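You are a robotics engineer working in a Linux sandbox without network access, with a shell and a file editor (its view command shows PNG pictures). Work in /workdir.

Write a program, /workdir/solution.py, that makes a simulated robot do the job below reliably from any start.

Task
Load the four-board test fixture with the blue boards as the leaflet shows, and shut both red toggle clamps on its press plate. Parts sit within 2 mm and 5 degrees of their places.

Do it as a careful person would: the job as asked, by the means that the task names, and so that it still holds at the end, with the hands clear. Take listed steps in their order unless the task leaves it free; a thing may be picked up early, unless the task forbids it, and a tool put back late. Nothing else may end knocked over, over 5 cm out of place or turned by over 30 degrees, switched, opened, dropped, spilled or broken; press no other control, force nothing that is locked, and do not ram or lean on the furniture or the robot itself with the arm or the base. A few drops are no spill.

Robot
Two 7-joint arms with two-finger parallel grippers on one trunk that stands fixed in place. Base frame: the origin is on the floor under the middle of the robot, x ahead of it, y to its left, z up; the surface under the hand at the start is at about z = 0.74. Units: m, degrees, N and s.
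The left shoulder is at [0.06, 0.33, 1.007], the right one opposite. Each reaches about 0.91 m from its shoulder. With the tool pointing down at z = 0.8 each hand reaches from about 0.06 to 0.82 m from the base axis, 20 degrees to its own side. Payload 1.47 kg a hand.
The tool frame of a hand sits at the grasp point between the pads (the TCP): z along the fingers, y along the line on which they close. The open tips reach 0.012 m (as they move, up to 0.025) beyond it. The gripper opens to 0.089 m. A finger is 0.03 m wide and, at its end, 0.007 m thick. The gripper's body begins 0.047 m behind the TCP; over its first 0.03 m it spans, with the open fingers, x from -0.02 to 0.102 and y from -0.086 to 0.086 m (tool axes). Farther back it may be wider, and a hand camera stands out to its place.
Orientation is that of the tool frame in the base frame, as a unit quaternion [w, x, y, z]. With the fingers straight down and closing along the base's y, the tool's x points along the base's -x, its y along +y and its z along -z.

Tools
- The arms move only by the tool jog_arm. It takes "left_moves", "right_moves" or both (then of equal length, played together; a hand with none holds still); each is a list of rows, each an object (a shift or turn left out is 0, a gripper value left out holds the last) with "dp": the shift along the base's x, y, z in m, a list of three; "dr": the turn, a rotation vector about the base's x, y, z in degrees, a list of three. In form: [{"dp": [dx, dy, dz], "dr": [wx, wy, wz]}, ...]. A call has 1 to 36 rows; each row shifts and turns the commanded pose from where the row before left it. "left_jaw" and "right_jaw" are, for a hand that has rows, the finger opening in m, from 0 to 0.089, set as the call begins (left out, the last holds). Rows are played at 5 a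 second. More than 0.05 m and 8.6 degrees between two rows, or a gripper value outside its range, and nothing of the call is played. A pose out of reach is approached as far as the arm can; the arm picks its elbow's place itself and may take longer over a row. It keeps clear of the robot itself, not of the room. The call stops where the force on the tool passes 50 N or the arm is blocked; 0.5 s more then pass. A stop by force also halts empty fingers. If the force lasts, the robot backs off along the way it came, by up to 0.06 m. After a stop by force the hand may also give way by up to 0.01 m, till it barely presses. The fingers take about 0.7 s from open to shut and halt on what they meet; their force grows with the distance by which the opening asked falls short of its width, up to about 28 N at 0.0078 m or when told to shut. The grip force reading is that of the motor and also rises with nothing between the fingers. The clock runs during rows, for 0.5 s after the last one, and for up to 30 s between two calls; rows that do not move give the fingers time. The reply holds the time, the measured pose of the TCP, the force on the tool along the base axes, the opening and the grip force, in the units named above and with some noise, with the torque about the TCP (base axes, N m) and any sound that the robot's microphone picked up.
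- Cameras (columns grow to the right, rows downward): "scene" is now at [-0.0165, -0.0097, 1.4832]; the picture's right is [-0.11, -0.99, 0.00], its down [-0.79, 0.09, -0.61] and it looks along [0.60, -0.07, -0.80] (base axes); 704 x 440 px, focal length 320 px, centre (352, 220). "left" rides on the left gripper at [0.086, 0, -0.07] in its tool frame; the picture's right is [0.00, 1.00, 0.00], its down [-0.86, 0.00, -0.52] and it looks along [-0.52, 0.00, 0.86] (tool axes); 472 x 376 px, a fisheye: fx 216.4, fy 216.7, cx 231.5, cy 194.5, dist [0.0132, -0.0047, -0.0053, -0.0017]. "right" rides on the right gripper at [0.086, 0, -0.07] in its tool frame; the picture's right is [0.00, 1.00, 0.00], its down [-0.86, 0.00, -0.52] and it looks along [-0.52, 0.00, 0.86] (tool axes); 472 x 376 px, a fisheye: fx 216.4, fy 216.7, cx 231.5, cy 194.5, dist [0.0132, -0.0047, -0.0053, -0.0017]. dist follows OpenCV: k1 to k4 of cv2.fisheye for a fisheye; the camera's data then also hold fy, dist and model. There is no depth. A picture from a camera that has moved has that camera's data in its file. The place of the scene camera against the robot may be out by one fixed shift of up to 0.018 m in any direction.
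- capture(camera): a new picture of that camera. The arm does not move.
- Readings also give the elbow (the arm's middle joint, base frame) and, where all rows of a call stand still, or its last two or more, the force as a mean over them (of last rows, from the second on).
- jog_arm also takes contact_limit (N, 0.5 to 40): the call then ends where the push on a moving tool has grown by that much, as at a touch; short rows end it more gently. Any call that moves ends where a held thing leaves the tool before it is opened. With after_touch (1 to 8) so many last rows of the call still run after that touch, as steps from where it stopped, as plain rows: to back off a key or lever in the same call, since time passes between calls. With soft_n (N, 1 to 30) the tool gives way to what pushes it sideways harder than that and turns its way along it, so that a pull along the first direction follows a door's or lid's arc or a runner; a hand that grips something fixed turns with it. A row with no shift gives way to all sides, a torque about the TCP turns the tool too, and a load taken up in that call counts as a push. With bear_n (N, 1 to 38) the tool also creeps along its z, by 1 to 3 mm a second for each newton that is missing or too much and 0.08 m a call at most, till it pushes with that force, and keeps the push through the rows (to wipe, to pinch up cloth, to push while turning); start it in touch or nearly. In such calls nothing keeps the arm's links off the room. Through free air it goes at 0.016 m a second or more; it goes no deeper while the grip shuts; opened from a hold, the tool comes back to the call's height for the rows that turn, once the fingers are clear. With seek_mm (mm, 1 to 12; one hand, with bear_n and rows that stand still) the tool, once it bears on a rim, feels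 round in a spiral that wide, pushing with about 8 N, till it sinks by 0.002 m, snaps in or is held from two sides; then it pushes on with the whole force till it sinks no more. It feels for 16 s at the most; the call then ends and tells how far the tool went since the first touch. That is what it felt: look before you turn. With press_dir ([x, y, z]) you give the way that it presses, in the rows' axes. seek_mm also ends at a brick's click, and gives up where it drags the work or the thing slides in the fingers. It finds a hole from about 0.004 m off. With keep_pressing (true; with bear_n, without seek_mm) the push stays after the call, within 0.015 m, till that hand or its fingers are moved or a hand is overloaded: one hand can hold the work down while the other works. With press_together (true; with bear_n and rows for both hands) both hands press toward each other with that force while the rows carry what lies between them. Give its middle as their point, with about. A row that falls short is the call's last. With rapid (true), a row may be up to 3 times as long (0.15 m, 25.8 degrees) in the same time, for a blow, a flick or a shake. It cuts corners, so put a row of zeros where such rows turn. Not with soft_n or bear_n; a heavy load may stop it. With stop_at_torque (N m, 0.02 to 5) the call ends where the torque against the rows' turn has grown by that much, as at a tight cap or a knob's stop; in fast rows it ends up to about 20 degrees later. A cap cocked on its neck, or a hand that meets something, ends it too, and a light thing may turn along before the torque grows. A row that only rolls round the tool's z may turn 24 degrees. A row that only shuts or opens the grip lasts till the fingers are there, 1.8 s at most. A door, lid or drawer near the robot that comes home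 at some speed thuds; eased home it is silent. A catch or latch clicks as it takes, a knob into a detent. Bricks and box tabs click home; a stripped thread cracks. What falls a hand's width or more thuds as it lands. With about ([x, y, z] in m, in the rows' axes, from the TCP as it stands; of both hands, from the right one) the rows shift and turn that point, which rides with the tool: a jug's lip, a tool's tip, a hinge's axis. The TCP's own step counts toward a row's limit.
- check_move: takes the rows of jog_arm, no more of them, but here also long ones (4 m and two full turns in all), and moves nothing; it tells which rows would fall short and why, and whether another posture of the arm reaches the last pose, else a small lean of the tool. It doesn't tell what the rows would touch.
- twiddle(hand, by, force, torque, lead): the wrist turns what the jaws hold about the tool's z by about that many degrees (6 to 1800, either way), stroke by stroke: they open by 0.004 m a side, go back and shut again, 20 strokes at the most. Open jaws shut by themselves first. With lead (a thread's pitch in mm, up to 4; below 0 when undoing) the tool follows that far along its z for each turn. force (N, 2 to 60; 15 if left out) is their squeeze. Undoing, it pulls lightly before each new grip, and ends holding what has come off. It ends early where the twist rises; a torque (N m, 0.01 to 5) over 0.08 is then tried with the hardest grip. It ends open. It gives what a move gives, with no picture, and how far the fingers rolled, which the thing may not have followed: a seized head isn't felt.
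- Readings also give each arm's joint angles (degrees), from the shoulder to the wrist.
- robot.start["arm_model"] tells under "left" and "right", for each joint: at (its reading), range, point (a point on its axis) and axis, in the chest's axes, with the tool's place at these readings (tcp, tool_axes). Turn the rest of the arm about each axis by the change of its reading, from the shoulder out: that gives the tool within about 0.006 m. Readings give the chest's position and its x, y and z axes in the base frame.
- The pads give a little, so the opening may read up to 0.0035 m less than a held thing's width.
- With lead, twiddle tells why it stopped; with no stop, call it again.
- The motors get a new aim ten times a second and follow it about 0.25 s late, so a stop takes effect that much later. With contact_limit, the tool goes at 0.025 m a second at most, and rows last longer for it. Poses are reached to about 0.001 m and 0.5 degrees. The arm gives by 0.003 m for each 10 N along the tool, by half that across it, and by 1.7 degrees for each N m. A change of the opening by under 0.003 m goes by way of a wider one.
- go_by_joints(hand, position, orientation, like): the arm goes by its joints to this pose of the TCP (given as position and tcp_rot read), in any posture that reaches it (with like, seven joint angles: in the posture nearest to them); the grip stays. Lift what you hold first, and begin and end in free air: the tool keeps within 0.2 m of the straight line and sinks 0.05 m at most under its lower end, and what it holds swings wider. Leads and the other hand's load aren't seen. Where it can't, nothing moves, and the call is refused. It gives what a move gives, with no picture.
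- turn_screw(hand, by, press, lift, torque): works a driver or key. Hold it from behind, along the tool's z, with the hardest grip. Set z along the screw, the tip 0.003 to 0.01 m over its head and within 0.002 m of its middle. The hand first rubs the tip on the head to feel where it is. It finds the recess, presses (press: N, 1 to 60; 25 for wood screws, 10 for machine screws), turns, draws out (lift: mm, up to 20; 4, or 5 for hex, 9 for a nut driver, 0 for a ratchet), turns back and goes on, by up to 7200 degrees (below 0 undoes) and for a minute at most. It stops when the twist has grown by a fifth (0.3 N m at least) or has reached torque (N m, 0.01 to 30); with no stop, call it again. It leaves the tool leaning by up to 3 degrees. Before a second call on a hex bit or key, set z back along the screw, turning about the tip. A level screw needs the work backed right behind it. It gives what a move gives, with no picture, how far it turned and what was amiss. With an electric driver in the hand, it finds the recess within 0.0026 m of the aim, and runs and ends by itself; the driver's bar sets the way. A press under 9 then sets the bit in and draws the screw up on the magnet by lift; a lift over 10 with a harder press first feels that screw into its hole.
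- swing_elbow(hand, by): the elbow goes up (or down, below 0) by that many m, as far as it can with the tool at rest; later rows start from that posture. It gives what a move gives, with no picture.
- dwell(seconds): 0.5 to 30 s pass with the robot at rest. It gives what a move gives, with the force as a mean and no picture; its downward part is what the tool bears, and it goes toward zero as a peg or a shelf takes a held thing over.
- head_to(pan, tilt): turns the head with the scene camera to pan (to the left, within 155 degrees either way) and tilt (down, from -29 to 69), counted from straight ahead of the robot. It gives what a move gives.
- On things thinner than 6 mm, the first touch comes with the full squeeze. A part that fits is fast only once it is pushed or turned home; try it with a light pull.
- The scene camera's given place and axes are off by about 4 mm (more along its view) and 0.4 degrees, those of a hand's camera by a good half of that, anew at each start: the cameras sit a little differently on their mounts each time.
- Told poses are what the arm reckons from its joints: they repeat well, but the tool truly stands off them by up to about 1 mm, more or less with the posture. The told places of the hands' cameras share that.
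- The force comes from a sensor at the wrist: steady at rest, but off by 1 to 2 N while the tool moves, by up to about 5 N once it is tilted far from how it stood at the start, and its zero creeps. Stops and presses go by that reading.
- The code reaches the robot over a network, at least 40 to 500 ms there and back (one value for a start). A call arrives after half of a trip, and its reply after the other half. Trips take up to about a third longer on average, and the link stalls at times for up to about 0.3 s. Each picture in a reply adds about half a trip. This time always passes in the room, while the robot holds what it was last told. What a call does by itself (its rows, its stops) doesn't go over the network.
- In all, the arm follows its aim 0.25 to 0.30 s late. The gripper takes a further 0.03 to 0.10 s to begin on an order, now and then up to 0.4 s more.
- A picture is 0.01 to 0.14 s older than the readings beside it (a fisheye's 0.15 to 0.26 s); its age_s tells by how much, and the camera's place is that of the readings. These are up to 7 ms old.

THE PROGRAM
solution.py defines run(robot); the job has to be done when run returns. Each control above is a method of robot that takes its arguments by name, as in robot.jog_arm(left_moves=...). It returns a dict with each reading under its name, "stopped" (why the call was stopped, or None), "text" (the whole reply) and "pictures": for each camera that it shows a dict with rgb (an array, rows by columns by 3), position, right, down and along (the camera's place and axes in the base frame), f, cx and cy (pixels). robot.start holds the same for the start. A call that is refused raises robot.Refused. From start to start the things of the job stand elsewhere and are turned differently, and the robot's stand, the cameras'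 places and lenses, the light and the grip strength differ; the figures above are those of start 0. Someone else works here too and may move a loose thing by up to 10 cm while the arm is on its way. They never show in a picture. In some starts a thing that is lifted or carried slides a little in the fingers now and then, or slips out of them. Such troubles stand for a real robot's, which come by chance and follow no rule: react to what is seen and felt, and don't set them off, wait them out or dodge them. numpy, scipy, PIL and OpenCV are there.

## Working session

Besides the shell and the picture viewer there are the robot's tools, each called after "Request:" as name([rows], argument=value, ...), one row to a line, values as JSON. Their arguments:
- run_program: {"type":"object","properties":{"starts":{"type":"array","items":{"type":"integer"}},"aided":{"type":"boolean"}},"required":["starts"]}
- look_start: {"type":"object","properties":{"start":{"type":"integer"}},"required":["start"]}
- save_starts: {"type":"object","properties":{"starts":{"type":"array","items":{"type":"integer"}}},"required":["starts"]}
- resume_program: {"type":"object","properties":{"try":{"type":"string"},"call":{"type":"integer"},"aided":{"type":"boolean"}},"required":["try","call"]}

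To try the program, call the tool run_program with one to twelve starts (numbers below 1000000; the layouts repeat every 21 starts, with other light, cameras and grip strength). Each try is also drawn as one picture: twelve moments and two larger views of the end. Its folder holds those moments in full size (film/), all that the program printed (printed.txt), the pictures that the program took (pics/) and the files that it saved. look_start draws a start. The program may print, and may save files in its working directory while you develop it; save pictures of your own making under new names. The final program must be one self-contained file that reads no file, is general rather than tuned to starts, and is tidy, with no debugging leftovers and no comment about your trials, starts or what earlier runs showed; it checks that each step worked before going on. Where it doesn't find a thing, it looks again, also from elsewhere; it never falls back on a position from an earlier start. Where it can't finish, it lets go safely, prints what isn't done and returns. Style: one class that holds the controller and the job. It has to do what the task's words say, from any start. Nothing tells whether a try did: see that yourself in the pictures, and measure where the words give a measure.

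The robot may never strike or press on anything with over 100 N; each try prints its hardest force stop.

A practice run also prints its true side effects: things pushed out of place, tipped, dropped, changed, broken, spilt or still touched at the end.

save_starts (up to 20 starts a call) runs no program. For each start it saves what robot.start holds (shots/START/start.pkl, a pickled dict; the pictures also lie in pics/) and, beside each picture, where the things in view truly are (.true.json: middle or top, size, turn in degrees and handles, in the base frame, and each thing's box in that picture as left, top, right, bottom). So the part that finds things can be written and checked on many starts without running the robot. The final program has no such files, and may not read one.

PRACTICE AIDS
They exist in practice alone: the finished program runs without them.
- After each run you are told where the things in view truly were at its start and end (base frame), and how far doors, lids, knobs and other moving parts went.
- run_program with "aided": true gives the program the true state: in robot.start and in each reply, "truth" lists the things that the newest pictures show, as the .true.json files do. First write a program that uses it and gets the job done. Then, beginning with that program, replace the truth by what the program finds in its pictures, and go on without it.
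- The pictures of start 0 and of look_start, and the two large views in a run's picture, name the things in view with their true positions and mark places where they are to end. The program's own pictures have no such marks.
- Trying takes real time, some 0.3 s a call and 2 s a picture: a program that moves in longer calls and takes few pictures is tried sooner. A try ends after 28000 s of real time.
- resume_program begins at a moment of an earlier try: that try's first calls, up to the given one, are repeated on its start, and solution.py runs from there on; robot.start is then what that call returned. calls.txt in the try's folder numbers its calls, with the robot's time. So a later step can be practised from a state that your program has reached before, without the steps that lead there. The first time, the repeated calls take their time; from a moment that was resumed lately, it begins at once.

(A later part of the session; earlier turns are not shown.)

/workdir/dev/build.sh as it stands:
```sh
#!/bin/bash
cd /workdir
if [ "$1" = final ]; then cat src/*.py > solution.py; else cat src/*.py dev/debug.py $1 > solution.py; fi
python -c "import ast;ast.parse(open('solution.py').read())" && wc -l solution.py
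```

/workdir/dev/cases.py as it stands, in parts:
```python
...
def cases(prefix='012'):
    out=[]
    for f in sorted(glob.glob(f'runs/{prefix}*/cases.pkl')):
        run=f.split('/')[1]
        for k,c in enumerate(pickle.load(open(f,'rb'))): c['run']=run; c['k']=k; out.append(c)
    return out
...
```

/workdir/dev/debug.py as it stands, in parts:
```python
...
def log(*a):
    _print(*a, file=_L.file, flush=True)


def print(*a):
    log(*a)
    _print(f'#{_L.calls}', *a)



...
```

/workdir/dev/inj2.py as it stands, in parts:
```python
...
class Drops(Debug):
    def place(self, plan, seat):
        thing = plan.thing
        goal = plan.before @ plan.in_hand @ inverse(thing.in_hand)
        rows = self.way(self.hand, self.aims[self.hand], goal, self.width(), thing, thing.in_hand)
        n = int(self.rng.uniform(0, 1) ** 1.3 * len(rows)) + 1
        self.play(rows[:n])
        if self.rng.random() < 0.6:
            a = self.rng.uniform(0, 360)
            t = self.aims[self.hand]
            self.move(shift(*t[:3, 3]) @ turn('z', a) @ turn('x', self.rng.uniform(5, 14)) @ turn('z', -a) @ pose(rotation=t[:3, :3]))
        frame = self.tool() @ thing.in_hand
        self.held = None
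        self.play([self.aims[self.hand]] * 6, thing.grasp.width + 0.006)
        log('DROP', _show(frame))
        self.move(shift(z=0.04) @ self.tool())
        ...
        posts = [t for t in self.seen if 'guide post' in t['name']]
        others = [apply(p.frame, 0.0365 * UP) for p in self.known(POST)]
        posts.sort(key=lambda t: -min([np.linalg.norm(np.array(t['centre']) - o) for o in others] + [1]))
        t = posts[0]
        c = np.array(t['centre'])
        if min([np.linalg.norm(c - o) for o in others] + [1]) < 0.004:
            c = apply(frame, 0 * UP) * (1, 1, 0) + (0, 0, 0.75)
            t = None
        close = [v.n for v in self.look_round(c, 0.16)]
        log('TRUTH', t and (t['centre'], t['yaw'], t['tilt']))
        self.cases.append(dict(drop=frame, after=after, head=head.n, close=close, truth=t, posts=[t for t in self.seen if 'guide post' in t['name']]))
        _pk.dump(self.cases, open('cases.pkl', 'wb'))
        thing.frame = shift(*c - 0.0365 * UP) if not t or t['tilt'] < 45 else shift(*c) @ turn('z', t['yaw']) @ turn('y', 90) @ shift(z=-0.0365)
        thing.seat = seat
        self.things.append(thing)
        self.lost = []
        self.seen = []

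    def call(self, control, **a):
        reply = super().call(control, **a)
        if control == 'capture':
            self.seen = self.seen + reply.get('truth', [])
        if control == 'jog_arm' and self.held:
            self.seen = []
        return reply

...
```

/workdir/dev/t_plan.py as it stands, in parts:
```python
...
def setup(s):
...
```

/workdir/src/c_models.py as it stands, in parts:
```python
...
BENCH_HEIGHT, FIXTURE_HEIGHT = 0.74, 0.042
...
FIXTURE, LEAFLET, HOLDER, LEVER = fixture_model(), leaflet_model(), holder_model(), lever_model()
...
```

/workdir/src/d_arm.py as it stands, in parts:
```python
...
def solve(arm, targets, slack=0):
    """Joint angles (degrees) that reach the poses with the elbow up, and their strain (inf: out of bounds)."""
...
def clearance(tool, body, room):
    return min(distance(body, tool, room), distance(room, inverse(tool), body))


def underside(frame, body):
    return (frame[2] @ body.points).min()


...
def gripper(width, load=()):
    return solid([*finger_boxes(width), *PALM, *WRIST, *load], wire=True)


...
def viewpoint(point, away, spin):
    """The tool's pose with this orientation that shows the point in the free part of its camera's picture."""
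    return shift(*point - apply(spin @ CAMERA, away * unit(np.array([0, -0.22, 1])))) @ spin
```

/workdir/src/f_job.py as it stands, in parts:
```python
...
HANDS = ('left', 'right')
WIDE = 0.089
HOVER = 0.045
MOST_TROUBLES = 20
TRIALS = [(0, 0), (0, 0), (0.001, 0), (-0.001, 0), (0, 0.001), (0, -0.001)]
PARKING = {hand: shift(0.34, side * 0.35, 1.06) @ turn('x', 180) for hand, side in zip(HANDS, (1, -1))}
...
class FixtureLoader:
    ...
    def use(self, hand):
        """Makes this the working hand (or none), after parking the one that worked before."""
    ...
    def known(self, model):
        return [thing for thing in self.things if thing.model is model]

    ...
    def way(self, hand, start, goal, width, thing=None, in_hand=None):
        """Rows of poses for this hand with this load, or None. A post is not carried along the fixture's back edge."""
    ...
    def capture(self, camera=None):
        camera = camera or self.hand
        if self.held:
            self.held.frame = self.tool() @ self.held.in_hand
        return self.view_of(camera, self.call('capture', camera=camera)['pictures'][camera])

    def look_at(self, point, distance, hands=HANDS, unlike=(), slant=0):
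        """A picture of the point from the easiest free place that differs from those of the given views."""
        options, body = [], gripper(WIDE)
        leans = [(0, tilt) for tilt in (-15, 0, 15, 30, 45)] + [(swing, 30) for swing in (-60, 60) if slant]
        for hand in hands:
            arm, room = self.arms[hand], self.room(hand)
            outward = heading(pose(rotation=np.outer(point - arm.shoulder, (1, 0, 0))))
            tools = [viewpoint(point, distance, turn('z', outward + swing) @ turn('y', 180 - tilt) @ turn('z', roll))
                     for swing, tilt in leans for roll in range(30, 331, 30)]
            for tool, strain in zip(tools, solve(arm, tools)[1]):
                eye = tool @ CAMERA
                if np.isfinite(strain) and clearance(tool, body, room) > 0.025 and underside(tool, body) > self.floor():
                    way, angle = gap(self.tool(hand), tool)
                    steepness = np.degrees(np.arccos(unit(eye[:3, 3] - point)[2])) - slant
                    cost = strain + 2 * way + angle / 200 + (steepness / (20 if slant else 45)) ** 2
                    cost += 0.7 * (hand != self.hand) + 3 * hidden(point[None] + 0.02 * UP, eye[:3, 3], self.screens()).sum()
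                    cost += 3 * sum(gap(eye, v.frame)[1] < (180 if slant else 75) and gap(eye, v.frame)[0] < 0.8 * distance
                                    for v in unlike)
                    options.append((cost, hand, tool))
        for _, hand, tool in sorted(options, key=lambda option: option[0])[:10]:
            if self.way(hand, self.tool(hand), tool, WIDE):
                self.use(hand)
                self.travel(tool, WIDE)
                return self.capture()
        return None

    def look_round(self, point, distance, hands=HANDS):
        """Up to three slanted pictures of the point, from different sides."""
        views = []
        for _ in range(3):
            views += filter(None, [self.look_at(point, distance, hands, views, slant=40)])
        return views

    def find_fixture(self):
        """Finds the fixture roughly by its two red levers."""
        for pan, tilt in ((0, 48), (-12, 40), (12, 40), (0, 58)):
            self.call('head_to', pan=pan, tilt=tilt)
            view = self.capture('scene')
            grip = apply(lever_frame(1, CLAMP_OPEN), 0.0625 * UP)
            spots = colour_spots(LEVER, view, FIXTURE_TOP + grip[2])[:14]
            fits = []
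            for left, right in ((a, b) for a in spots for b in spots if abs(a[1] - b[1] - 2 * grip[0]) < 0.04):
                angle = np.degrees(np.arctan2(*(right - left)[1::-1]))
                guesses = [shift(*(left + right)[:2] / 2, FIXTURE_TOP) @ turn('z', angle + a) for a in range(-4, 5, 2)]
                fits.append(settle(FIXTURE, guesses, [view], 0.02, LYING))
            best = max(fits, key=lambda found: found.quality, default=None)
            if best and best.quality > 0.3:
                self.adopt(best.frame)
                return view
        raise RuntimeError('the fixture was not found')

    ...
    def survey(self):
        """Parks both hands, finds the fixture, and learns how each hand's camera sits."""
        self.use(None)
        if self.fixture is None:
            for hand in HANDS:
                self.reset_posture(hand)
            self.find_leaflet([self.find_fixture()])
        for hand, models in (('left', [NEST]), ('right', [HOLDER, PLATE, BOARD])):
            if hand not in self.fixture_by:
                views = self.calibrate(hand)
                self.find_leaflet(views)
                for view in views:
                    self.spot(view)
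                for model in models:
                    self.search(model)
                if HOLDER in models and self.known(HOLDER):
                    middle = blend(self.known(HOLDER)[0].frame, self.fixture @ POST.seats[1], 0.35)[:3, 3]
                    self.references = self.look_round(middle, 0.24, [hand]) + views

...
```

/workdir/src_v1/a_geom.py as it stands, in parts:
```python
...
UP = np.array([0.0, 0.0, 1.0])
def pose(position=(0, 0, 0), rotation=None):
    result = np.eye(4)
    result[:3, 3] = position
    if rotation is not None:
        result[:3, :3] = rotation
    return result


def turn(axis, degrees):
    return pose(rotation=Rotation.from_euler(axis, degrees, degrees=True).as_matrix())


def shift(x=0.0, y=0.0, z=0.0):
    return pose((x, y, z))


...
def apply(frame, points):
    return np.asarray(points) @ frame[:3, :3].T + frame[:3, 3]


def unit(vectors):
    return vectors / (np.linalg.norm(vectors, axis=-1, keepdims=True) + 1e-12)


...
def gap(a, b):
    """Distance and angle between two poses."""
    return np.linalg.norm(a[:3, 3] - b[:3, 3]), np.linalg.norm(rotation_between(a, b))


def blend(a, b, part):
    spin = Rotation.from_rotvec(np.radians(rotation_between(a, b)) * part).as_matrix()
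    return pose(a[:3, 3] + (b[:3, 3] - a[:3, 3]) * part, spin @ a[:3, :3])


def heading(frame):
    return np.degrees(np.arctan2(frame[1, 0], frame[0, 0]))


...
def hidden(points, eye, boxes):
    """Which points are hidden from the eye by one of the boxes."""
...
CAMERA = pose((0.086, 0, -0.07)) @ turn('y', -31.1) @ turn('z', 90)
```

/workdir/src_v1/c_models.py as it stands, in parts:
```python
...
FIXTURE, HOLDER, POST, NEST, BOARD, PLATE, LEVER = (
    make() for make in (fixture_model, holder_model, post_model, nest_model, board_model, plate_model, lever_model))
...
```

View /workdir/pics/m.png

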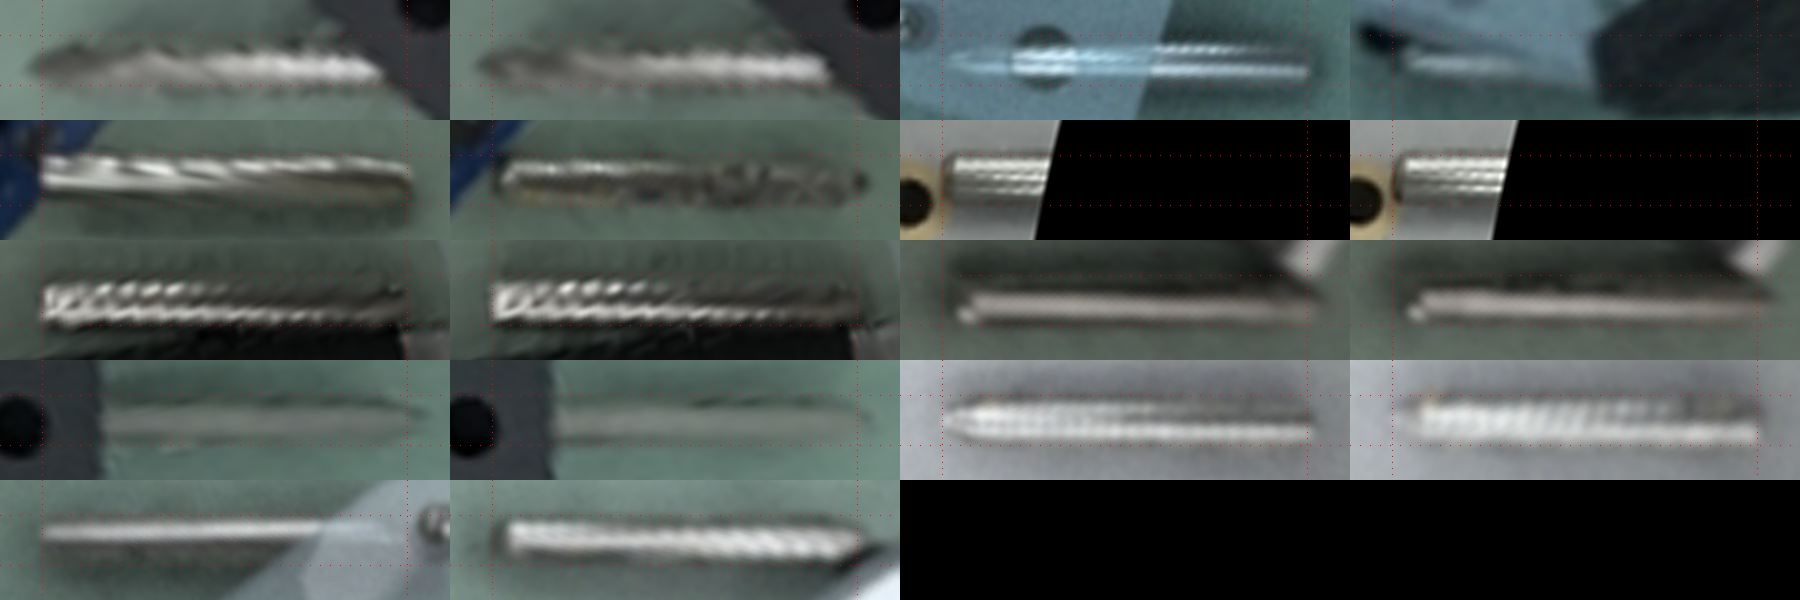

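```bash
cd /workdir && python - <<'EOF'
p='src/f_job.py'; s=open(p).read()
a=s.index('    def look_at('); b=s.index('    def find_fixture(')
s=s[:a]+'''    def look_at(self, point, distance, hands=HANDS, unlike=(), slant=0):
        """A picture of the point from the easiest free place that differs from those of the given views."""
        options, body = [], gripper(WIDE)
        floor, screens = self.floor() if distance > CLOSE_UP else BENCH_HEIGHT, self.screens()
        leans = [(0, tilt) for tilt in (-15, 0, 15, 30, 45)]
        leans += [(swing, tilt) for swing in (-70, -35, 35, 70) for tilt in (20, 40) if slant]
        for hand in hands:
            arm, room = self.arms[hand], self.room(hand)
            outward = heading(pose(rotation=np.outer(point - arm.shoulder, (1, 0, 0))))
            tools = [viewpoint(point, distance, turn('z', outward + swing) @ turn('y', 180 - tilt) @ turn('z', roll))
                     for swing, tilt in leans for roll in range(30, 331, 30)]
            for tool, strain in zip(tools, solve(arm, tools)[1]):
                if np.isfinite(strain) and clearance(tool, body, room) > 0.02 and underside(tool, body) > floor:
                    eye, (way, angle) = tool @ CAMERA, gap(self.tool(hand), tool)
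                    steepness = np.degrees(np.arccos(unit(eye[:3, 3] - point)[2])) - slant
                    cost = strain + 2 * way + angle / 200 + (steepness / (25 if slant else 45)) ** 2
                    cost += 0.7 * (hand != self.hand) + 3 * hidden(point[None] + 0.02 * UP, eye[:3, 3], screens)[0]
                    for apart, turned in (gap(eye, view.frame) for view in unlike):
                        cost += 6 * max(0, 1 - apart / distance) if slant else 3 * (turned < 75 and apart < 0.8 * distance)
                    options.append((cost, hand, tool))
        for _, hand, tool in sorted(options, key=lambda option: option[0])[:10]:
            if self.way(hand, self.tool(hand), tool, WIDE):
                self.use(hand)
                self.travel(tool, WIDE)
                return self.capture()
        return None

    def look_round(self, point, distance, slant, hands=HANDS):
        """Up to three pictures of the point, from different sides and at about this slant."""
        views = []
        for _ in range(3):
            views += filter(None, [self.look_at(point, distance, hands, views, slant)])
        return views

'''+s[b:]
s=s.replace("self.look_round(middle, 0.24, [hand])","self.look_round(middle, 0.24, 35, [hand])")
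s=s.replace("HOVER = 0.045\n","HOVER = 0.045\nCLOSE_UP = 0.14\n")
open(p,'w').write(s)
EOF
cat > dev/t12.py <<'EOF'
exec(open('dev/t_plan.py').read().split("if __name__")[0])
for s in (0,2,17):
    L=setup(s); L.hand='right'; cur={h:PARKING[h] for h in HANDS}
    L.tool=lambda hand=None: cur[hand or L.hand]
    def travel(g,j=None): cur[L.hand]=g
    L.travel=travel; L.use=lambda h: setattr(L,'hand',h); L.capture=lambda: SimpleNamespace(frame=cur[L.hand]@CAMERA,hand=L.hand)
    mid=blend(L.known(HOLDER)[0].frame, L.fixture @ POST.seats[1], 0.35)[:3, 3]
    for name,p,d,sl in [('mid',mid,.24,35)]+[(str(q),apply(L.fixture,q),CLOSE_UP,sl) for q,sl in (((.25,.05,-.037),20),((.25,.05,-.006),45),((.3,.17,-.037),20),((.18,.06,-.037),20),((.05,.05,.005),20),((.05,.05,.036),45))]:
        t=time.time(); vs=L.look_round(p,d,sl,['right'] if name=='mid' else HANDS)
        print(s,name,[(v.hand[0],round(np.degrees(np.arccos(unit(v.frame[:3,3]-p)[2]))),round(np.degrees(np.arctan2(*(v.frame[:3,3]-p)[1::-1])))) for v in vs],f'{time.time()-t:.1f}s')
EOF
python dev/t12.py
```

```text
0 mid [('r', 34, -111), ('r', 37, 134), ('r', 19, 4)] 0.4s
0 (0.25, 0.05, -0.037) [] 0.2s
0 (0.25, 0.05, -0.006) [('r', 33, -77), ('r', 27, 173), ('r', 57, -96)] 0.3s
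0 (0.3, 0.17, -0.037) [] 0.2s
0 (0.18, 0.06, -0.037) [] 0.2s
0 (0.05, 0.05, 0.005) [('r', 24, -107), ('r', 33, 100), ('r', 57, 176)] 0.5s
0 (0.05, 0.05, 0.036) [('r', 57, 176), ('r', 37, -75), ('r', 43, 102)] 0.6s
2 mid [('r', 34, -111), ('r', 37, 129), ('r', 57, -152)] 0.4s
2 (0.25, 0.05, -0.037) [('r', 51, -163), ('r', 51, -163), ('r', 51, -163)] 0.3s
2 (0.25, 0.05, -0.006) [('r', 51, -163), ('r', 34, -78), ('r', 19, 63)] 0.3s
2 (0.3, 0.17, -0.037) [] 0.2s
2 (0.18, 0.06, -0.037) [] 0.2s
2 (0.05, 0.05, 0.005) [('r', 33, 98), ('r', 17, -89), ('r', 57, 175)] 0.4s
2 (0.05, 0.05, 0.036) [('r', 57, 175), ('r', 37, -76), ('r', 43, 101)] 0.5s
17 mid [('r', 34, -115), ('r', 37, 125), ('r', 57, -156)] 0.4s
17 (0.25, 0.05, -0.037) [] 0.2s
17 (0.25, 0.05, -0.006) [('r', 27, 169), ('r', 43, -139), ('r', 19, 58)] 0.3s
17 (0.3, 0.17, -0.037) [] 0.2s
17 (0.18, 0.06, -0.037) [] 0.2s
17 (0.05, 0.05, 0.005) [('r', 33, 95), ('r', 17, -93), ('r', 57, 171)] 0.4s
17 (0.05, 0.05, 0.036) [('r', 57, 171), ('r', 37, -80), ('r', 43, 97)] 0.5s
```

```bash
cd /workdir && python - <<'EOF'
p='src/f_job.py'; s=open(p).read()
def rep(a,b):
    global s
    assert s.count(a)==1,(s.count(a),a)
    s=s.replace(a,b)
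rep('''            tools = [viewpoint(point, distance, turn('z', outward + swing) @ turn('y', 180 - tilt) @ turn('z', roll))
                     for swing, tilt in leans for roll in range(30, 331, 30)]''','''            tools = [viewpoint(point, away, turn('z', outward + swing) @ turn('y', 180 - tilt) @ turn('z', roll))
                     for away in aways for swing, tilt in leans for roll in range(30, 331, 30)]''')
rep('''        leans = [(0, tilt) for''','''        aways = [distance] if distance > CLOSE_UP else distance + 0.025 * np.arange(4)
        leans = [(0, tilt) for''')
rep('''                    cost += 0.7 * (hand != self.hand) + 3 * hidden(point[None] + 0.02 * UP, eye[:3, 3], screens)[0]
''','''                    cost += 0.7 * (hand != self.hand) + 3 * hidden(point[None] + 0.02 * UP, eye[:3, 3], screens)[0]
                    cost += 30 * (np.linalg.norm(eye[:3, 3] - point) - distance)
''')
rep("clearance(tool, body, room) > 0.02 and underside","clearance(tool, body, room) > 0.018 and underside")
open(p,'w').write(s)
EOF
sed -i 's/round(np.degrees(np.arctan2(\*(v.frame\[:3,3\]-p)\[1::-1\]))))/round(np.degrees(np.arctan2(*(v.frame[:3,3]-p)[1::-1]))),round(100*np.linalg.norm(v.frame[:3,3]-p)))/' dev/t12.py; python dev/t12.py
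```

```text
0 mid [('r', 34, -111, 24), ('r', 37, 134, 24), ('r', 19, 4, 24)] 0.4s
0 (0.25, 0.05, -0.037) [('r', 19, 63, 14), ('r', 37, -92, 16), ('r', 33, 165, 16)] 1.1s
0 (0.25, 0.05, -0.006) [('r', 51, -163, 14), ('r', 33, -77, 14), ('r', 29, 38, 16)] 1.3s
0 (0.3, 0.17, -0.037) [('r', 21, -147, 16), ('r', 27, 99, 21), ('r', 27, -67, 19)] 0.9s
0 (0.18, 0.06, -0.037) [('r', 10, -170, 19), ('r', 51, -80, 19), ('r', 27, -56, 21)] 0.9s
0 (0.05, 0.05, 0.005) [('r', 17, -88, 14), ('r', 33, 100, 14), ('r', 57, 176, 14)] 2.1s
0 (0.05, 0.05, 0.036) [('r', 57, 176, 14), ('r', 37, -75, 14), ('r', 43, 102, 14)] 2.4s
2 mid [('r', 34, -111, 24), ('r', 37, 133, 24), ('r', 19, 56, 24)] 0.4s
2 (0.25, 0.05, -0.037) [('r', 19, 63, 14), ('r', 37, -92, 16), ('r', 51, -163, 14)] 1.1s
2 (0.25, 0.05, -0.006) [('r', 51, -163, 14), ('r', 51, -87, 14), ('r', 19, 63, 14)] 1.3s
2 (0.3, 0.17, -0.037) [('r', 21, -146, 16), ('r', 27, 99, 21), ('r', 47, 166, 21)] 0.8s
2 (0.18, 0.06, -0.037) [('r', 19, -160, 19), ('r', 27, -57, 21), ('r', 57, -91, 19)] 0.8s
2 (0.05, 0.05, 0.005) [('r', 24, -109, 14), ('r', 33, 98, 14), ('r', 57, 175, 16)] 1.7s
2 (0.05, 0.05, 0.036) [('r', 57, 175, 14), ('r', 37, -76, 14), ('r', 43, 101, 14)] 1.9s
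17 mid [('r', 34, -115, 24), ('r', 27, 65, 24), ('r', 51, 131, 24)] 0.4s
17 (0.25, 0.05, -0.037) [('r', 33, -142, 16), ('r', 19, 88, 19), ('r', 27, -67, 21)] 1.0s
17 (0.25, 0.05, -0.006) [('r', 33, -81, 14), ('r', 51, -167, 14), ('r', 37, 124, 19)] 1.2s
17 (0.3, 0.17, -0.037) [('r', 21, -150, 16), ('r', 33, 110, 21), ('r', 47, 162, 21)] 0.8s
17 (0.18, 0.06, -0.037) [('r', 19, -164, 19), ('r', 27, -61, 21), ('r', 57, -95, 19)] 0.8s
17 (0.05, 0.05, 0.005) [('r', 24, -113, 14), ('r', 33, 95, 14), ('r', 19, 15, 21)] 1.6s
17 (0.05, 0.05, 0.036) [('r', 43, 97, 14), ('r', 37, -80, 14), ('r', 51, -179, 14)] 1.9s
```

```bash
cd /workdir && python - <<'EOF'
p='dev/inj2.py'; s=open(p).read()
a=s.index("        close = [v.n"); b=s.index("    def call(")
s=s[:a]+'''        thing.frame = shift(*c - 0.0365 * UP) if not t or t['tilt'] < 45 else shift(*c) @ turn('z', t['yaw'] - 90) @ turn('y', 90) @ shift(z=-0.0365)
        thing.seat = seat
        self.things.append(thing)
        self.lost = []
        close = [v.n for v in self.look_round(c, CLOSE_UP, 20 if t and t['tilt'] > 45 else 45)]
        log('TRUTH', t and (t['centre'], t['yaw'], t['tilt']))
        self.cases.append(dict(drop=frame, after=after, head=head.n, close=close, truth=t, posts=[t for t in self.seen if 'guide post' in t['name']]))
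        _pk.dump(self.cases, open('cases.pkl', 'wb'))
        self.seen = []

'''+s[b:]
s=s.replace("** 1.3","").replace("self.rng.random() < 0.6","self.rng.random() < 0.55")
open(p,'w').write(s)
EOF
dev/build.sh dev/inj2.py
```

```text
1757 solution.py
```

Request:
run_program(starts=[50,51,52,53,54,56,59,60], aided=true)

```text
start 50: the program ran to its end; ended at 283 s after 94 calls; force stops 0; side effects: none; picture: runs/013_start50/film.png
truly, at the start (base frame, m): guide post middle [0.808, -0.325, 0.78], turned 90.0 degrees; guide post middle [0.808, -0.375, 0.78], turned 90.0 degrees; probe nest middle [0.685, 0.342, 0.752], turned -132.0 degrees; timer board middle [0.549, 0.062, 0.758], turned 21.0 degrees; timer board middle [0.47, -0.047, 0.749], turned 0.0 degrees; timer board middle [0.57, -0.176, 0.756], turned -109.0 degrees; timer board middle [0.486, -0.216, 0.75], turned 114.0 degrees; press plate middle [0.616, -0.442, 0.772], turned 72.0 degrees; second clamp bar middle [0.688, -0.188, 0.871], turned to 88.0 degrees (shut 0.0, open 88.0); second toggle clamp middle [0.688, -0.227, 0.854], turned to 58.0 degrees (shut 0.0, open 58.0); first clamp bar middle [0.688, 0.088, 0.871], turned to 88.0 degrees (shut 0.0, open 88.0); first toggle clamp middle [0.688, 0.127, 0.854], turned to 58.0 degrees (shut 0.0, open 58.0)
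truly, at the end (base frame, m): guide post middle [0.741, -0.236, 0.776], turned 105.0 degrees; guide post middle [0.757, -0.067, 0.818], turned 102.0 degrees; probe nest middle [0.685, 0.342, 0.752], turned -132.0 degrees; timer board middle [0.549, 0.062, 0.758], turned 21.0 degrees; timer board middle [0.47, -0.047, 0.749], turned 0.0 degrees; timer board middle [0.57, -0.176, 0.756], turned -109.0 degrees; timer board middle [0.486, -0.216, 0.75], turned 114.0 degrees; press plate middle [0.616, -0.442, 0.772], turned 72.0 degrees; second toggle clamp middle [0.688, -0.227, 0.854], turned to 58.0 degrees (shut 0.0, open 58.0); second clamp bar middle [0.688, -0.188, 0.871], turned to 88.0 degrees (shut 0.0, open 88.0); leaflet middle [0.913, -0.042, 0.873], turned -90.0 degrees; first clamp bar middle [0.688, 0.088, 0.871], turned to 88.0 degrees (shut 0.0, open 88.0); first toggle clamp middle [0.688, 0.127, 0.854], turned to 58.0 degrees (shut 0.0, open 58.0)
truly, parts that move: second clamp bar turns from 0 (shut) to 88 (open) degrees: 88 at the start, 88 to 88 on the way, 88 at the end; second toggle clamp turns from 0 (shut) to 58 (open) degrees: 58 at the start, 58 to 58 on the way, 58 at the end; first clamp bar turns from 0 (shut) to 88 (open) degrees: 88 at the start, 88 to 88 on the way, 88 at the end; first toggle clamp turns from 0 (shut) to 58 (open) degrees: 58 at the start, 58 to 58 on the way, 58 at the end
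#94 cpu 23.420534384

start 51: the program ran to its end; ended at 248 s after 86 calls; force stops 0; side effects: none; picture: runs/013_start51/film.png
truly, at the start (base frame, m): guide post middle [0.808, -0.375, 0.78], turned 90.0 degrees; guide post middle [0.808, -0.425, 0.78], turned 90.0 degrees; probe nest middle [0.556, 0.28, 0.752], turned 132.0 degrees; timer board middle [0.475, 0.02, 0.749], turned 62.0 degrees; timer board middle [0.561, -0.241, 0.757], turned -127.0 degrees; timer board middle [0.428, -0.117, 0.749], turned 106.0 degrees; timer board middle [0.485, -0.333, 0.749], turned 159.0 degrees; press plate middle [0.668, -0.442, 0.772], turned 91.0 degrees; first clamp bar middle [0.688, 0.038, 0.871], turned to 88.0 degrees (shut 0.0, open 88.0); first toggle clamp middle [0.688, 0.078, 0.854], turned to 58.0 degrees (shut 0.0, open 58.0); second clamp bar middle [0.688, -0.238, 0.871], turned to 88.0 degrees (shut 0.0, open 88.0)
truly, at the end (base frame, m): guide post middle [0.773, -0.27, 0.776], turned 105.0 degrees; guide post middle [0.744, -0.363, 0.776], turned 81.0 degrees; probe nest middle [0.556, 0.28, 0.752], turned 132.0 degrees; timer board middle [0.475, 0.02, 0.749], turned 62.0 degrees; timer board middle [0.561, -0.241, 0.757], turned -127.0 degrees; timer board middle [0.428, -0.117, 0.749], turned 106.0 degrees; timer board middle [0.485, -0.333, 0.749], turned 159.0 degrees; press plate middle [0.668, -0.442, 0.772], turned 91.0 degrees; second toggle clamp middle [0.688, -0.277, 0.854], turned to 58.0 degrees (shut 0.0, open 58.0); second clamp bar middle [0.688, -0.238, 0.871], turned to 88.0 degrees (shut 0.0, open 88.0); leaflet middle [0.898, -0.088, 0.873], turned -86.0 degrees; first clamp bar middle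 [0.688, 0.038, 0.871], turned to 88.0 degrees (shut 0.0, open 88.0); first toggle clamp middle [0.688, 0.078, 0.854], turned to 58.0 degrees (shut 0.0, open 58.0)
truly, parts that move: first clamp bar turns from 0 (shut) to 88 (open) degrees: 88 at the start, 88 to 88 on the way, 88 at the end; first toggle clamp turns from 0 (shut) to 58 (open) degrees: 58 at the start, 58 to 58 on the way, 58 at the end; second clamp bar turns from 0 (shut) to 88 (open) degrees: 88 at the start, 88 to 88 on the way, 88 at the end; second toggle clamp turns from 0 (shut) to 58 (open) degrees: 58 at the start, 58 to 58 on the way, 58 at the end
#86 cpu 17.261621294

start 52: the program ran to its end; ended at 263 s after 96 calls; force stops 0; side effects: none; picture: runs/013_start52/film.png
truly, at the start (base frame, m): guide post middle [0.758, -0.175, 0.78], turned 90.0 degrees; guide post middle [0.758, -0.225, 0.78], turned 90.0 degrees; probe nest middle [0.679, 0.496, 0.752], turned -51.0 degrees; timer board middle [0.377, 0.184, 0.749], turned 159.0 degrees; timer board middle [0.476, 0.353, 0.749], turned -14.0 degrees; timer board middle [0.517, 0.047, 0.755], turned -90.0 degrees; timer board middle [0.475, 0.163, 0.757], turned 114.0 degrees; press plate middle [0.542, -0.226, 0.772], turned -29.0 degrees; first toggle clamp middle [0.638, 0.278, 0.854], turned to 58.0 degrees (shut 0.0, open 58.0); first clamp bar middle [0.638, 0.238, 0.871], turned to 88.0 degrees (shut 0.0, open 88.0); second clamp bar middle [0.638, -0.038, 0.871], turned to 88.0 degrees (shut 0.0, open 88.0); second toggle clamp middle [0.638, -0.077, 0.854], turned to 58.0 degrees (shut 0.0, open 58.0)
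truly, at the end (base frame, m): guide post middle [0.669, -0.256, 0.745], turned -131.0 degrees; guide post middle [0.694, 0.167, 0.818], turned 74.0 degrees; probe nest middle [0.679, 0.496, 0.752], turned -51.0 degrees; timer board middle [0.377, 0.184, 0.749], turned 159.0 degrees; timer board middle [0.476, 0.353, 0.749], turned -14.0 degrees; timer board middle [0.517, 0.047, 0.755], turned -90.0 degrees; timer board middle [0.475, 0.163, 0.757], turned 114.0 degrees; press plate middle [0.542, -0.226, 0.772], turned -29.0 degrees; second toggle clamp middle [0.638, -0.077, 0.854], turned to 58.0 degrees (shut 0.0, open 58.0); second clamp bar middle [0.638, -0.038, 0.871], turned to 88.0 degrees (shut 0.0, open 88.0); first toggle clamp middle [0.638, 0.278, 0.854], turned to 58.0 degrees (shut 0.0, open 58.0); first clamp bar middle [0.638, 0.238, 0.871], turned to 88.0 degrees (shut 0.0, open 88.0); leaflet middle [0.855, 0.11, 0.873], turned -86.0 degrees
truly, parts that move: first toggle clamp turns from 0 (shut) to 58 (open) degrees: 58 at the start, 58 to 58 on the way, 58 at the end; first clamp bar turns from 0 (shut) to 88 (open) degrees: 88 at the start, 88 to 88 on the way, 88 at the end; second clamp bar turns from 0 (shut) to 88 (open) degrees: 88 at the start, 88 to 88 on the way, 88 at the end; second toggle clamp turns from 0 (shut) to 58 (open) degrees: 58 at the start, 58 to 58 on the way, 58 at the end
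#96 cpu 17.296993004

start 53: the program ran to its end; ended at 287 s after 118 calls; force stops 0; side effects: none; picture: runs/013_start53/film.png
truly, at the start (base frame, m): guide post middle [0.758, -0.225, 0.78], turned 90.0 degrees; guide post middle [0.758, -0.275, 0.78], turned 90.0 degrees; probe nest middle [0.493, 0.437, 0.752], turned -87.0 degrees; timer board middle [0.376, 0.02, 0.749], turned 102.0 degrees; timer board middle [0.493, 0.226, 0.758], turned 128.0 degrees; timer board middle [0.674, -0.175, 0.749], turned 9.0 degrees; timer board middle [0.406, -0.084, 0.749], turned 166.0 degrees; press plate middle [0.42, -0.278, 0.772], turned 66.0 degrees; first clamp bar middle [0.638, 0.188, 0.871], turned to 88.0 degrees (shut 0.0, open 88.0); first toggle clamp middle [0.638, 0.228, 0.854], turned to 58.0 degrees (shut 0.0, open 58.0)
truly, at the end (base frame, m): guide post middle [0.66, -0.048, 0.787], turned 82.0 degrees; guide post middle [0.698, 0.014, 0.787], turned -162.0 degrees; probe nest middle [0.493, 0.437, 0.752], turned -87.0 degrees; timer board middle [0.376, 0.02, 0.749], turned 102.0 degrees; timer board middle [0.493, 0.226, 0.758], turned 128.0 degrees; timer board middle [0.674, -0.175, 0.749], turned 9.0 degrees; timer board middle [0.406, -0.084, 0.749], turned 166.0 degrees; press plate middle [0.42, -0.278, 0.772], turned 66.0 degrees; second clamp bar middle [0.638, -0.088, 0.871], turned to 88.0 degrees (shut 0.0, open 88.0); second toggle clamp middle [0.638, -0.127, 0.854], turned to 58.0 degrees (shut 0.0, open 58.0); leaflet middle [0.842, 0.105, 0.873], turned -86.0 degrees; first toggle clamp middle [0.638, 0.228, 0.854], turned to 58.0 degrees (shut 0.0, open 58.0)
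truly, parts that move: first clamp bar turns from 0 (shut) to 88 (open) degrees: 88 at the start, 88 to 88 on the way, 88 at the end; first toggle clamp turns from 0 (shut) to 58 (open) degrees: 58 at the start, 58 to 58 on the way, 58 at the end; second toggle clamp turns from 0 (shut) to 58 (open) degrees: 58 at the start, 58 to 58 on the way, 58 at the end; second clamp bar turns from 0 (shut) to 88 (open) degrees: 88 at the start, 88 to 88 on the way, 88 at the end
#118 cpu 17.382569574

start 54: the program ran to its end; ended at 231 s after 87 calls; force stops 0; side effects: none; picture: runs/013_start54/film.png
truly, at the start (base frame, m): guide post middle [0.758, -0.275, 0.78], turned 90.0 degrees; guide post middle [0.758, -0.325, 0.78], turned 90.0 degrees; probe nest middle [0.491, 0.325, 0.752], turned 149.0 degrees; timer board middle [0.412, 0.133, 0.749], turned 120.0 degrees; timer board middle [0.364, -0.061, 0.749], turned -76.0 degrees; timer board middle [0.497, 0.036, 0.758], turned -105.0 degrees; timer board middle [0.436, -0.072, 0.749], turned 91.0 degrees; press plate middle [0.562, -0.342, 0.772], turned -167.0 degrees; second clamp bar middle [0.638, -0.138, 0.871], turned to 88.0 degrees (shut 0.0, open 88.0); second toggle clamp middle [0.638, -0.177, 0.854], turned to 58.0 degrees (shut 0.0, open 58.0); first clamp bar middle [0.638, 0.138, 0.871], turned to 88.0 degrees (shut 0.0, open 88.0); first toggle clamp middle [0.638, 0.178, 0.854], turned to 58.0 degrees (shut 0.0, open 58.0)
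truly, at the end (base frame, m): guide post middle [0.7, 0.013, 0.818], turned -180.0 degrees; guide post middle [0.69, -0.125, 0.818], turned 35.0 degrees; probe nest middle [0.491, 0.325, 0.752], turned 149.0 degrees; timer board middle [0.412, 0.133, 0.749], turned 120.0 degrees; timer board middle [0.364, -0.061, 0.749], turned -76.0 degrees; timer board middle [0.497, 0.036, 0.758], turned -105.0 degrees; timer board middle [0.436, -0.072, 0.749], turned 91.0 degrees; press plate middle [0.562, -0.342, 0.772], turned -167.0 degrees; second clamp bar middle [0.638, -0.138, 0.871], turned to 88.0 degrees (shut 0.0, open 88.0); second toggle clamp middle [0.638, -0.177, 0.854], turned to 58.0 degrees (shut 0.0, open 58.0); first clamp bar middle [0.638, 0.138, 0.871], turned to 88.0 degrees (shut 0.0, open 88.0); leaflet middle [0.866, 0.052, 0.873], turned -90.0 degrees; first toggle clamp middle [0.638, 0.178, 0.854], turned to 58.0 degrees (shut 0.0, open 58.0)
truly, parts that move: second clamp bar turns from 0 (shut) to 88 (open) degrees: 88 at the start, 88 to 88 on the way, 88 at the end; second toggle clamp turns from 0 (shut) to 58 (open) degrees: 58 at the start, 58 to 58 on the way, 58 at the end; first clamp bar turns from 0 (shut) to 88 (open) degrees: 88 at the start, 88 to 88 on the way, 88 at the end; first toggle clamp turns from 0 (shut) to 58 (open) degrees: 58 at the start, 58 to 58 on the way, 58 at the end
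#87 cpu 18.179662695

start 56: the program ran to its end; ended at 247 s after 89 calls; force stops 0; side effects: none; picture: runs/013_start56/film.png
truly, at the start (base frame, m): guide post middle [0.808, -0.225, 0.78], turned 90.0 degrees; guide post middle [0.808, -0.275, 0.78], turned 90.0 degrees; probe nest middle [0.667, 0.375, 0.752], turned 93.0 degrees; timer board middle [0.543, 0.2, 0.758], turned -90.0 degrees; timer board middle [0.41, -0.005, 0.749], turned 149.0 degrees; timer board middle [0.549, 0.052, 0.758], turned 47.0 degrees; timer board middle [0.526, -0.088, 0.757], turned 77.0 degrees; press plate middle [0.559, -0.271, 0.772], turned -29.0 degrees; first clamp bar middle [0.688, 0.188, 0.871], turned to 88.0 degrees (shut 0.0, open 88.0); first toggle clamp middle [0.688, 0.227, 0.854], turned to 58.0 degrees (shut 0.0, open 58.0); second clamp bar middle [0.688, -0.088, 0.871], turned to 88.0 degrees (shut 0.0, open 88.0); second toggle clamp middle [0.688, -0.127, 0.854], turned to 58.0 degrees (shut 0.0, open 58.0)
truly, at the end (base frame, m): guide post middle [0.742, -0.136, 0.776], turned 111.0 degrees; probe nest middle [0.667, 0.375, 0.752], turned 93.0 degrees; timer board middle [0.543, 0.2, 0.758], turned -90.0 degrees; timer board middle [0.41, -0.005, 0.749], turned 149.0 degrees; timer board middle [0.549, 0.052, 0.758], turned 47.0 degrees; timer board middle [0.526, -0.088, 0.757], turned 77.0 degrees; press plate middle [0.559, -0.271, 0.772], turned -29.0 degrees; second clamp bar middle [0.688, -0.088, 0.871], turned to 88.0 degrees (shut 0.0, open 88.0); second toggle clamp middle [0.688, -0.127, 0.854], turned to 58.0 degrees (shut 0.0, open 58.0); leaflet middle [0.9, 0.061, 0.873], turned -94.0 degrees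; first clamp bar middle [0.688, 0.188, 0.871], turned to 88.0 degrees (shut 0.0, open 88.0); first toggle clamp middle [0.688, 0.227, 0.854], turned to 58.0 degrees (shut 0.0, open 58.0)
truly, parts that move: first clamp bar turns from 0 (shut) to 88 (open) degrees: 88 at the start, 88 to 88 on the way, 88 at the end; first toggle clamp turns from 0 (shut) to 58 (open) degrees: 58 at the start, 58 to 58 on the way, 58 at the end; second clamp bar turns from 0 (shut) to 88 (open) degrees: 88 at the start, 88 to 88 on the way, 88 at the end; second toggle clamp turns from 0 (shut) to 58 (open) degrees: 58 at the start, 58 to 58 on the way, 58 at the end
#89 cpu 16.971130957

start 59: the program ran to its end; ended at 265 s after 87 calls; force stops 0; side effects: none; picture: runs/013_start59/film.png
truly, at the start (base frame, m): guide post middle [0.808, -0.375, 0.78], turned 90.0 degrees; guide post middle [0.808, -0.425, 0.78], turned 90.0 degrees; probe nest middle [0.687, 0.184, 0.752], turned 4.0 degrees; timer board middle [0.458, 0.05, 0.749], turned 164.0 degrees; timer board middle [0.547, -0.038, 0.758], turned 52.0 degrees; timer board middle [0.554, -0.183, 0.758], turned -122.0 degrees; timer board middle [0.418, -0.139, 0.749], turned -66.0 degrees; press plate middle [0.596, -0.363, 0.772], turned 162.0 degrees; first clamp bar middle [0.688, 0.038, 0.871], turned to 88.0 degrees (shut 0.0, open 88.0); first toggle clamp middle [0.688, 0.078, 0.854], turned to 58.0 degrees (shut 0.0, open 58.0); second clamp bar middle [0.688, -0.238, 0.871], turned to 88.0 degrees (shut 0.0, open 88.0); second toggle clamp middle [0.688, -0.277, 0.854], turned to 58.0 degrees (shut 0.0, open 58.0)
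truly, at the end (base frame, m): guide post middle [0.773, -0.295, 0.776], turned 97.0 degrees; guide post middle [0.751, -0.325, 0.776], turned 77.0 degrees; probe nest middle [0.687, 0.184, 0.752], turned 4.0 degrees; timer board middle [0.458, 0.05, 0.749], turned 164.0 degrees; timer board middle [0.547, -0.038, 0.758], turned 52.0 degrees; timer board middle [0.554, -0.183, 0.758], turned -122.0 degrees; timer board middle [0.418, -0.139, 0.749], turned -66.0 degrees; press plate middle [0.596, -0.363, 0.772], turned 162.0 degrees; second clamp bar middle [0.688, -0.238, 0.871], turned to 88.0 degrees (shut 0.0, open 88.0); second toggle clamp middle [0.688, -0.277, 0.854], turned to 58.0 degrees (shut 0.0, open 58.0); leaflet middle [0.922, -0.08, 0.873], turned -90.0 degrees; first clamp bar middle [0.688, 0.038, 0.871], turned to 88.0 degrees (shut 0.0, open 88.0); first toggle clamp middle [0.688, 0.078, 0.854], turned to 58.0 degrees (shut 0.0, open 58.0)
truly, parts that move: first clamp bar turns from 0 (shut) to 88 (open) degrees: 88 at the start, 88 to 88 on the way, 88 at the end; first toggle clamp turns from 0 (shut) to 58 (open) degrees: 58 at the start, 58 to 58 on the way, 58 at the end; second clamp bar turns from 0 (shut) to 88 (open) degrees: 88 at the start, 88 to 88 on the way, 88 at the end; second toggle clamp turns from 0 (shut) to 58 (open) degrees: 58 at the start, 58 to 58 on the way, 58 at the end
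#87 cpu 26.102152943

start 60: the program ran to its end; ended at 243 s after 86 calls; force stops 0; side effects: none; picture: runs/013_start60/film.png
truly, at the start (base frame, m): guide post middle [0.758, -0.275, 0.78], turned 90.0 degrees; guide post middle [0.758, -0.325, 0.78], turned 90.0 degrees; probe nest middle [0.532, 0.337, 0.752], turned -32.0 degrees; timer board middle [0.526, 0.091, 0.754], turned -94.0 degrees; timer board middle [0.38, -0.123, 0.749], turned 60.0 degrees; timer board middle [0.394, 0.104, 0.749], turned -53.0 degrees; timer board middle [0.494, -0.124, 0.758], turned -125.0 degrees; press plate middle [0.433, -0.322, 0.772], turned 13.0 degrees; first clamp bar middle [0.638, 0.138, 0.871], turned to 88.0 degrees (shut 0.0, open 88.0); first toggle clamp middle [0.638, 0.177, 0.854], turned to 58.0 degrees (shut 0.0, open 58.0); second clamp bar middle [0.638, -0.138, 0.871], turned to 88.0 degrees (shut 0.0, open 88.0); second toggle clamp middle [0.638, -0.177, 0.854], turned to 58.0 degrees (shut 0.0, open 58.0)
truly, at the end (base frame, m): guide post middle [0.694, -0.265, 0.776], turned 73.0 degrees; guide post middle [0.678, -0.252, 0.745], turned 83.0 degrees; probe nest middle [0.532, 0.337, 0.752], turned -32.0 degrees; timer board middle [0.526, 0.091, 0.754], turned -94.0 degrees; timer board middle [0.38, -0.123, 0.749], turned 60.0 degrees; timer board middle [0.394, 0.104, 0.749], turned -53.0 degrees; timer board middle [0.494, -0.124, 0.758], turned -125.0 degrees; press plate middle [0.433, -0.322, 0.772], turned 13.0 degrees; second toggle clamp middle [0.638, -0.177, 0.854], turned to 58.0 degrees (shut 0.0, open 58.0); second clamp bar middle [0.638, -0.138, 0.871], turned to 88.0 degrees (shut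 0.0, open 88.0); leaflet middle [0.853, 0.039, 0.873], turned -88.0 degrees; first toggle clamp middle [0.638, 0.177, 0.854], turned to 58.0 degrees (shut 0.0, open 58.0); first clamp bar middle [0.638, 0.138, 0.871], turned to 88.0 degrees (shut 0.0, open 88.0)
truly, parts that move: first clamp bar turns from 0 (shut) to 88 (open) degrees: 88 at the start, 88 to 88 on the way, 88 at the end; first toggle clamp turns from 0 (shut) to 58 (open) degrees: 58 at the start, 58 to 58 on the way, 58 at the end; second clamp bar turns from 0 (shut) to 88 (open) degrees: 88 at the start, 88 to 88 on the way, 88 at the end; second toggle clamp turns from 0 (shut) to 58 (open) degrees: 58 at the start, 58 to 58 on the way, 58 at the end
#86 cpu 16.615377178
```

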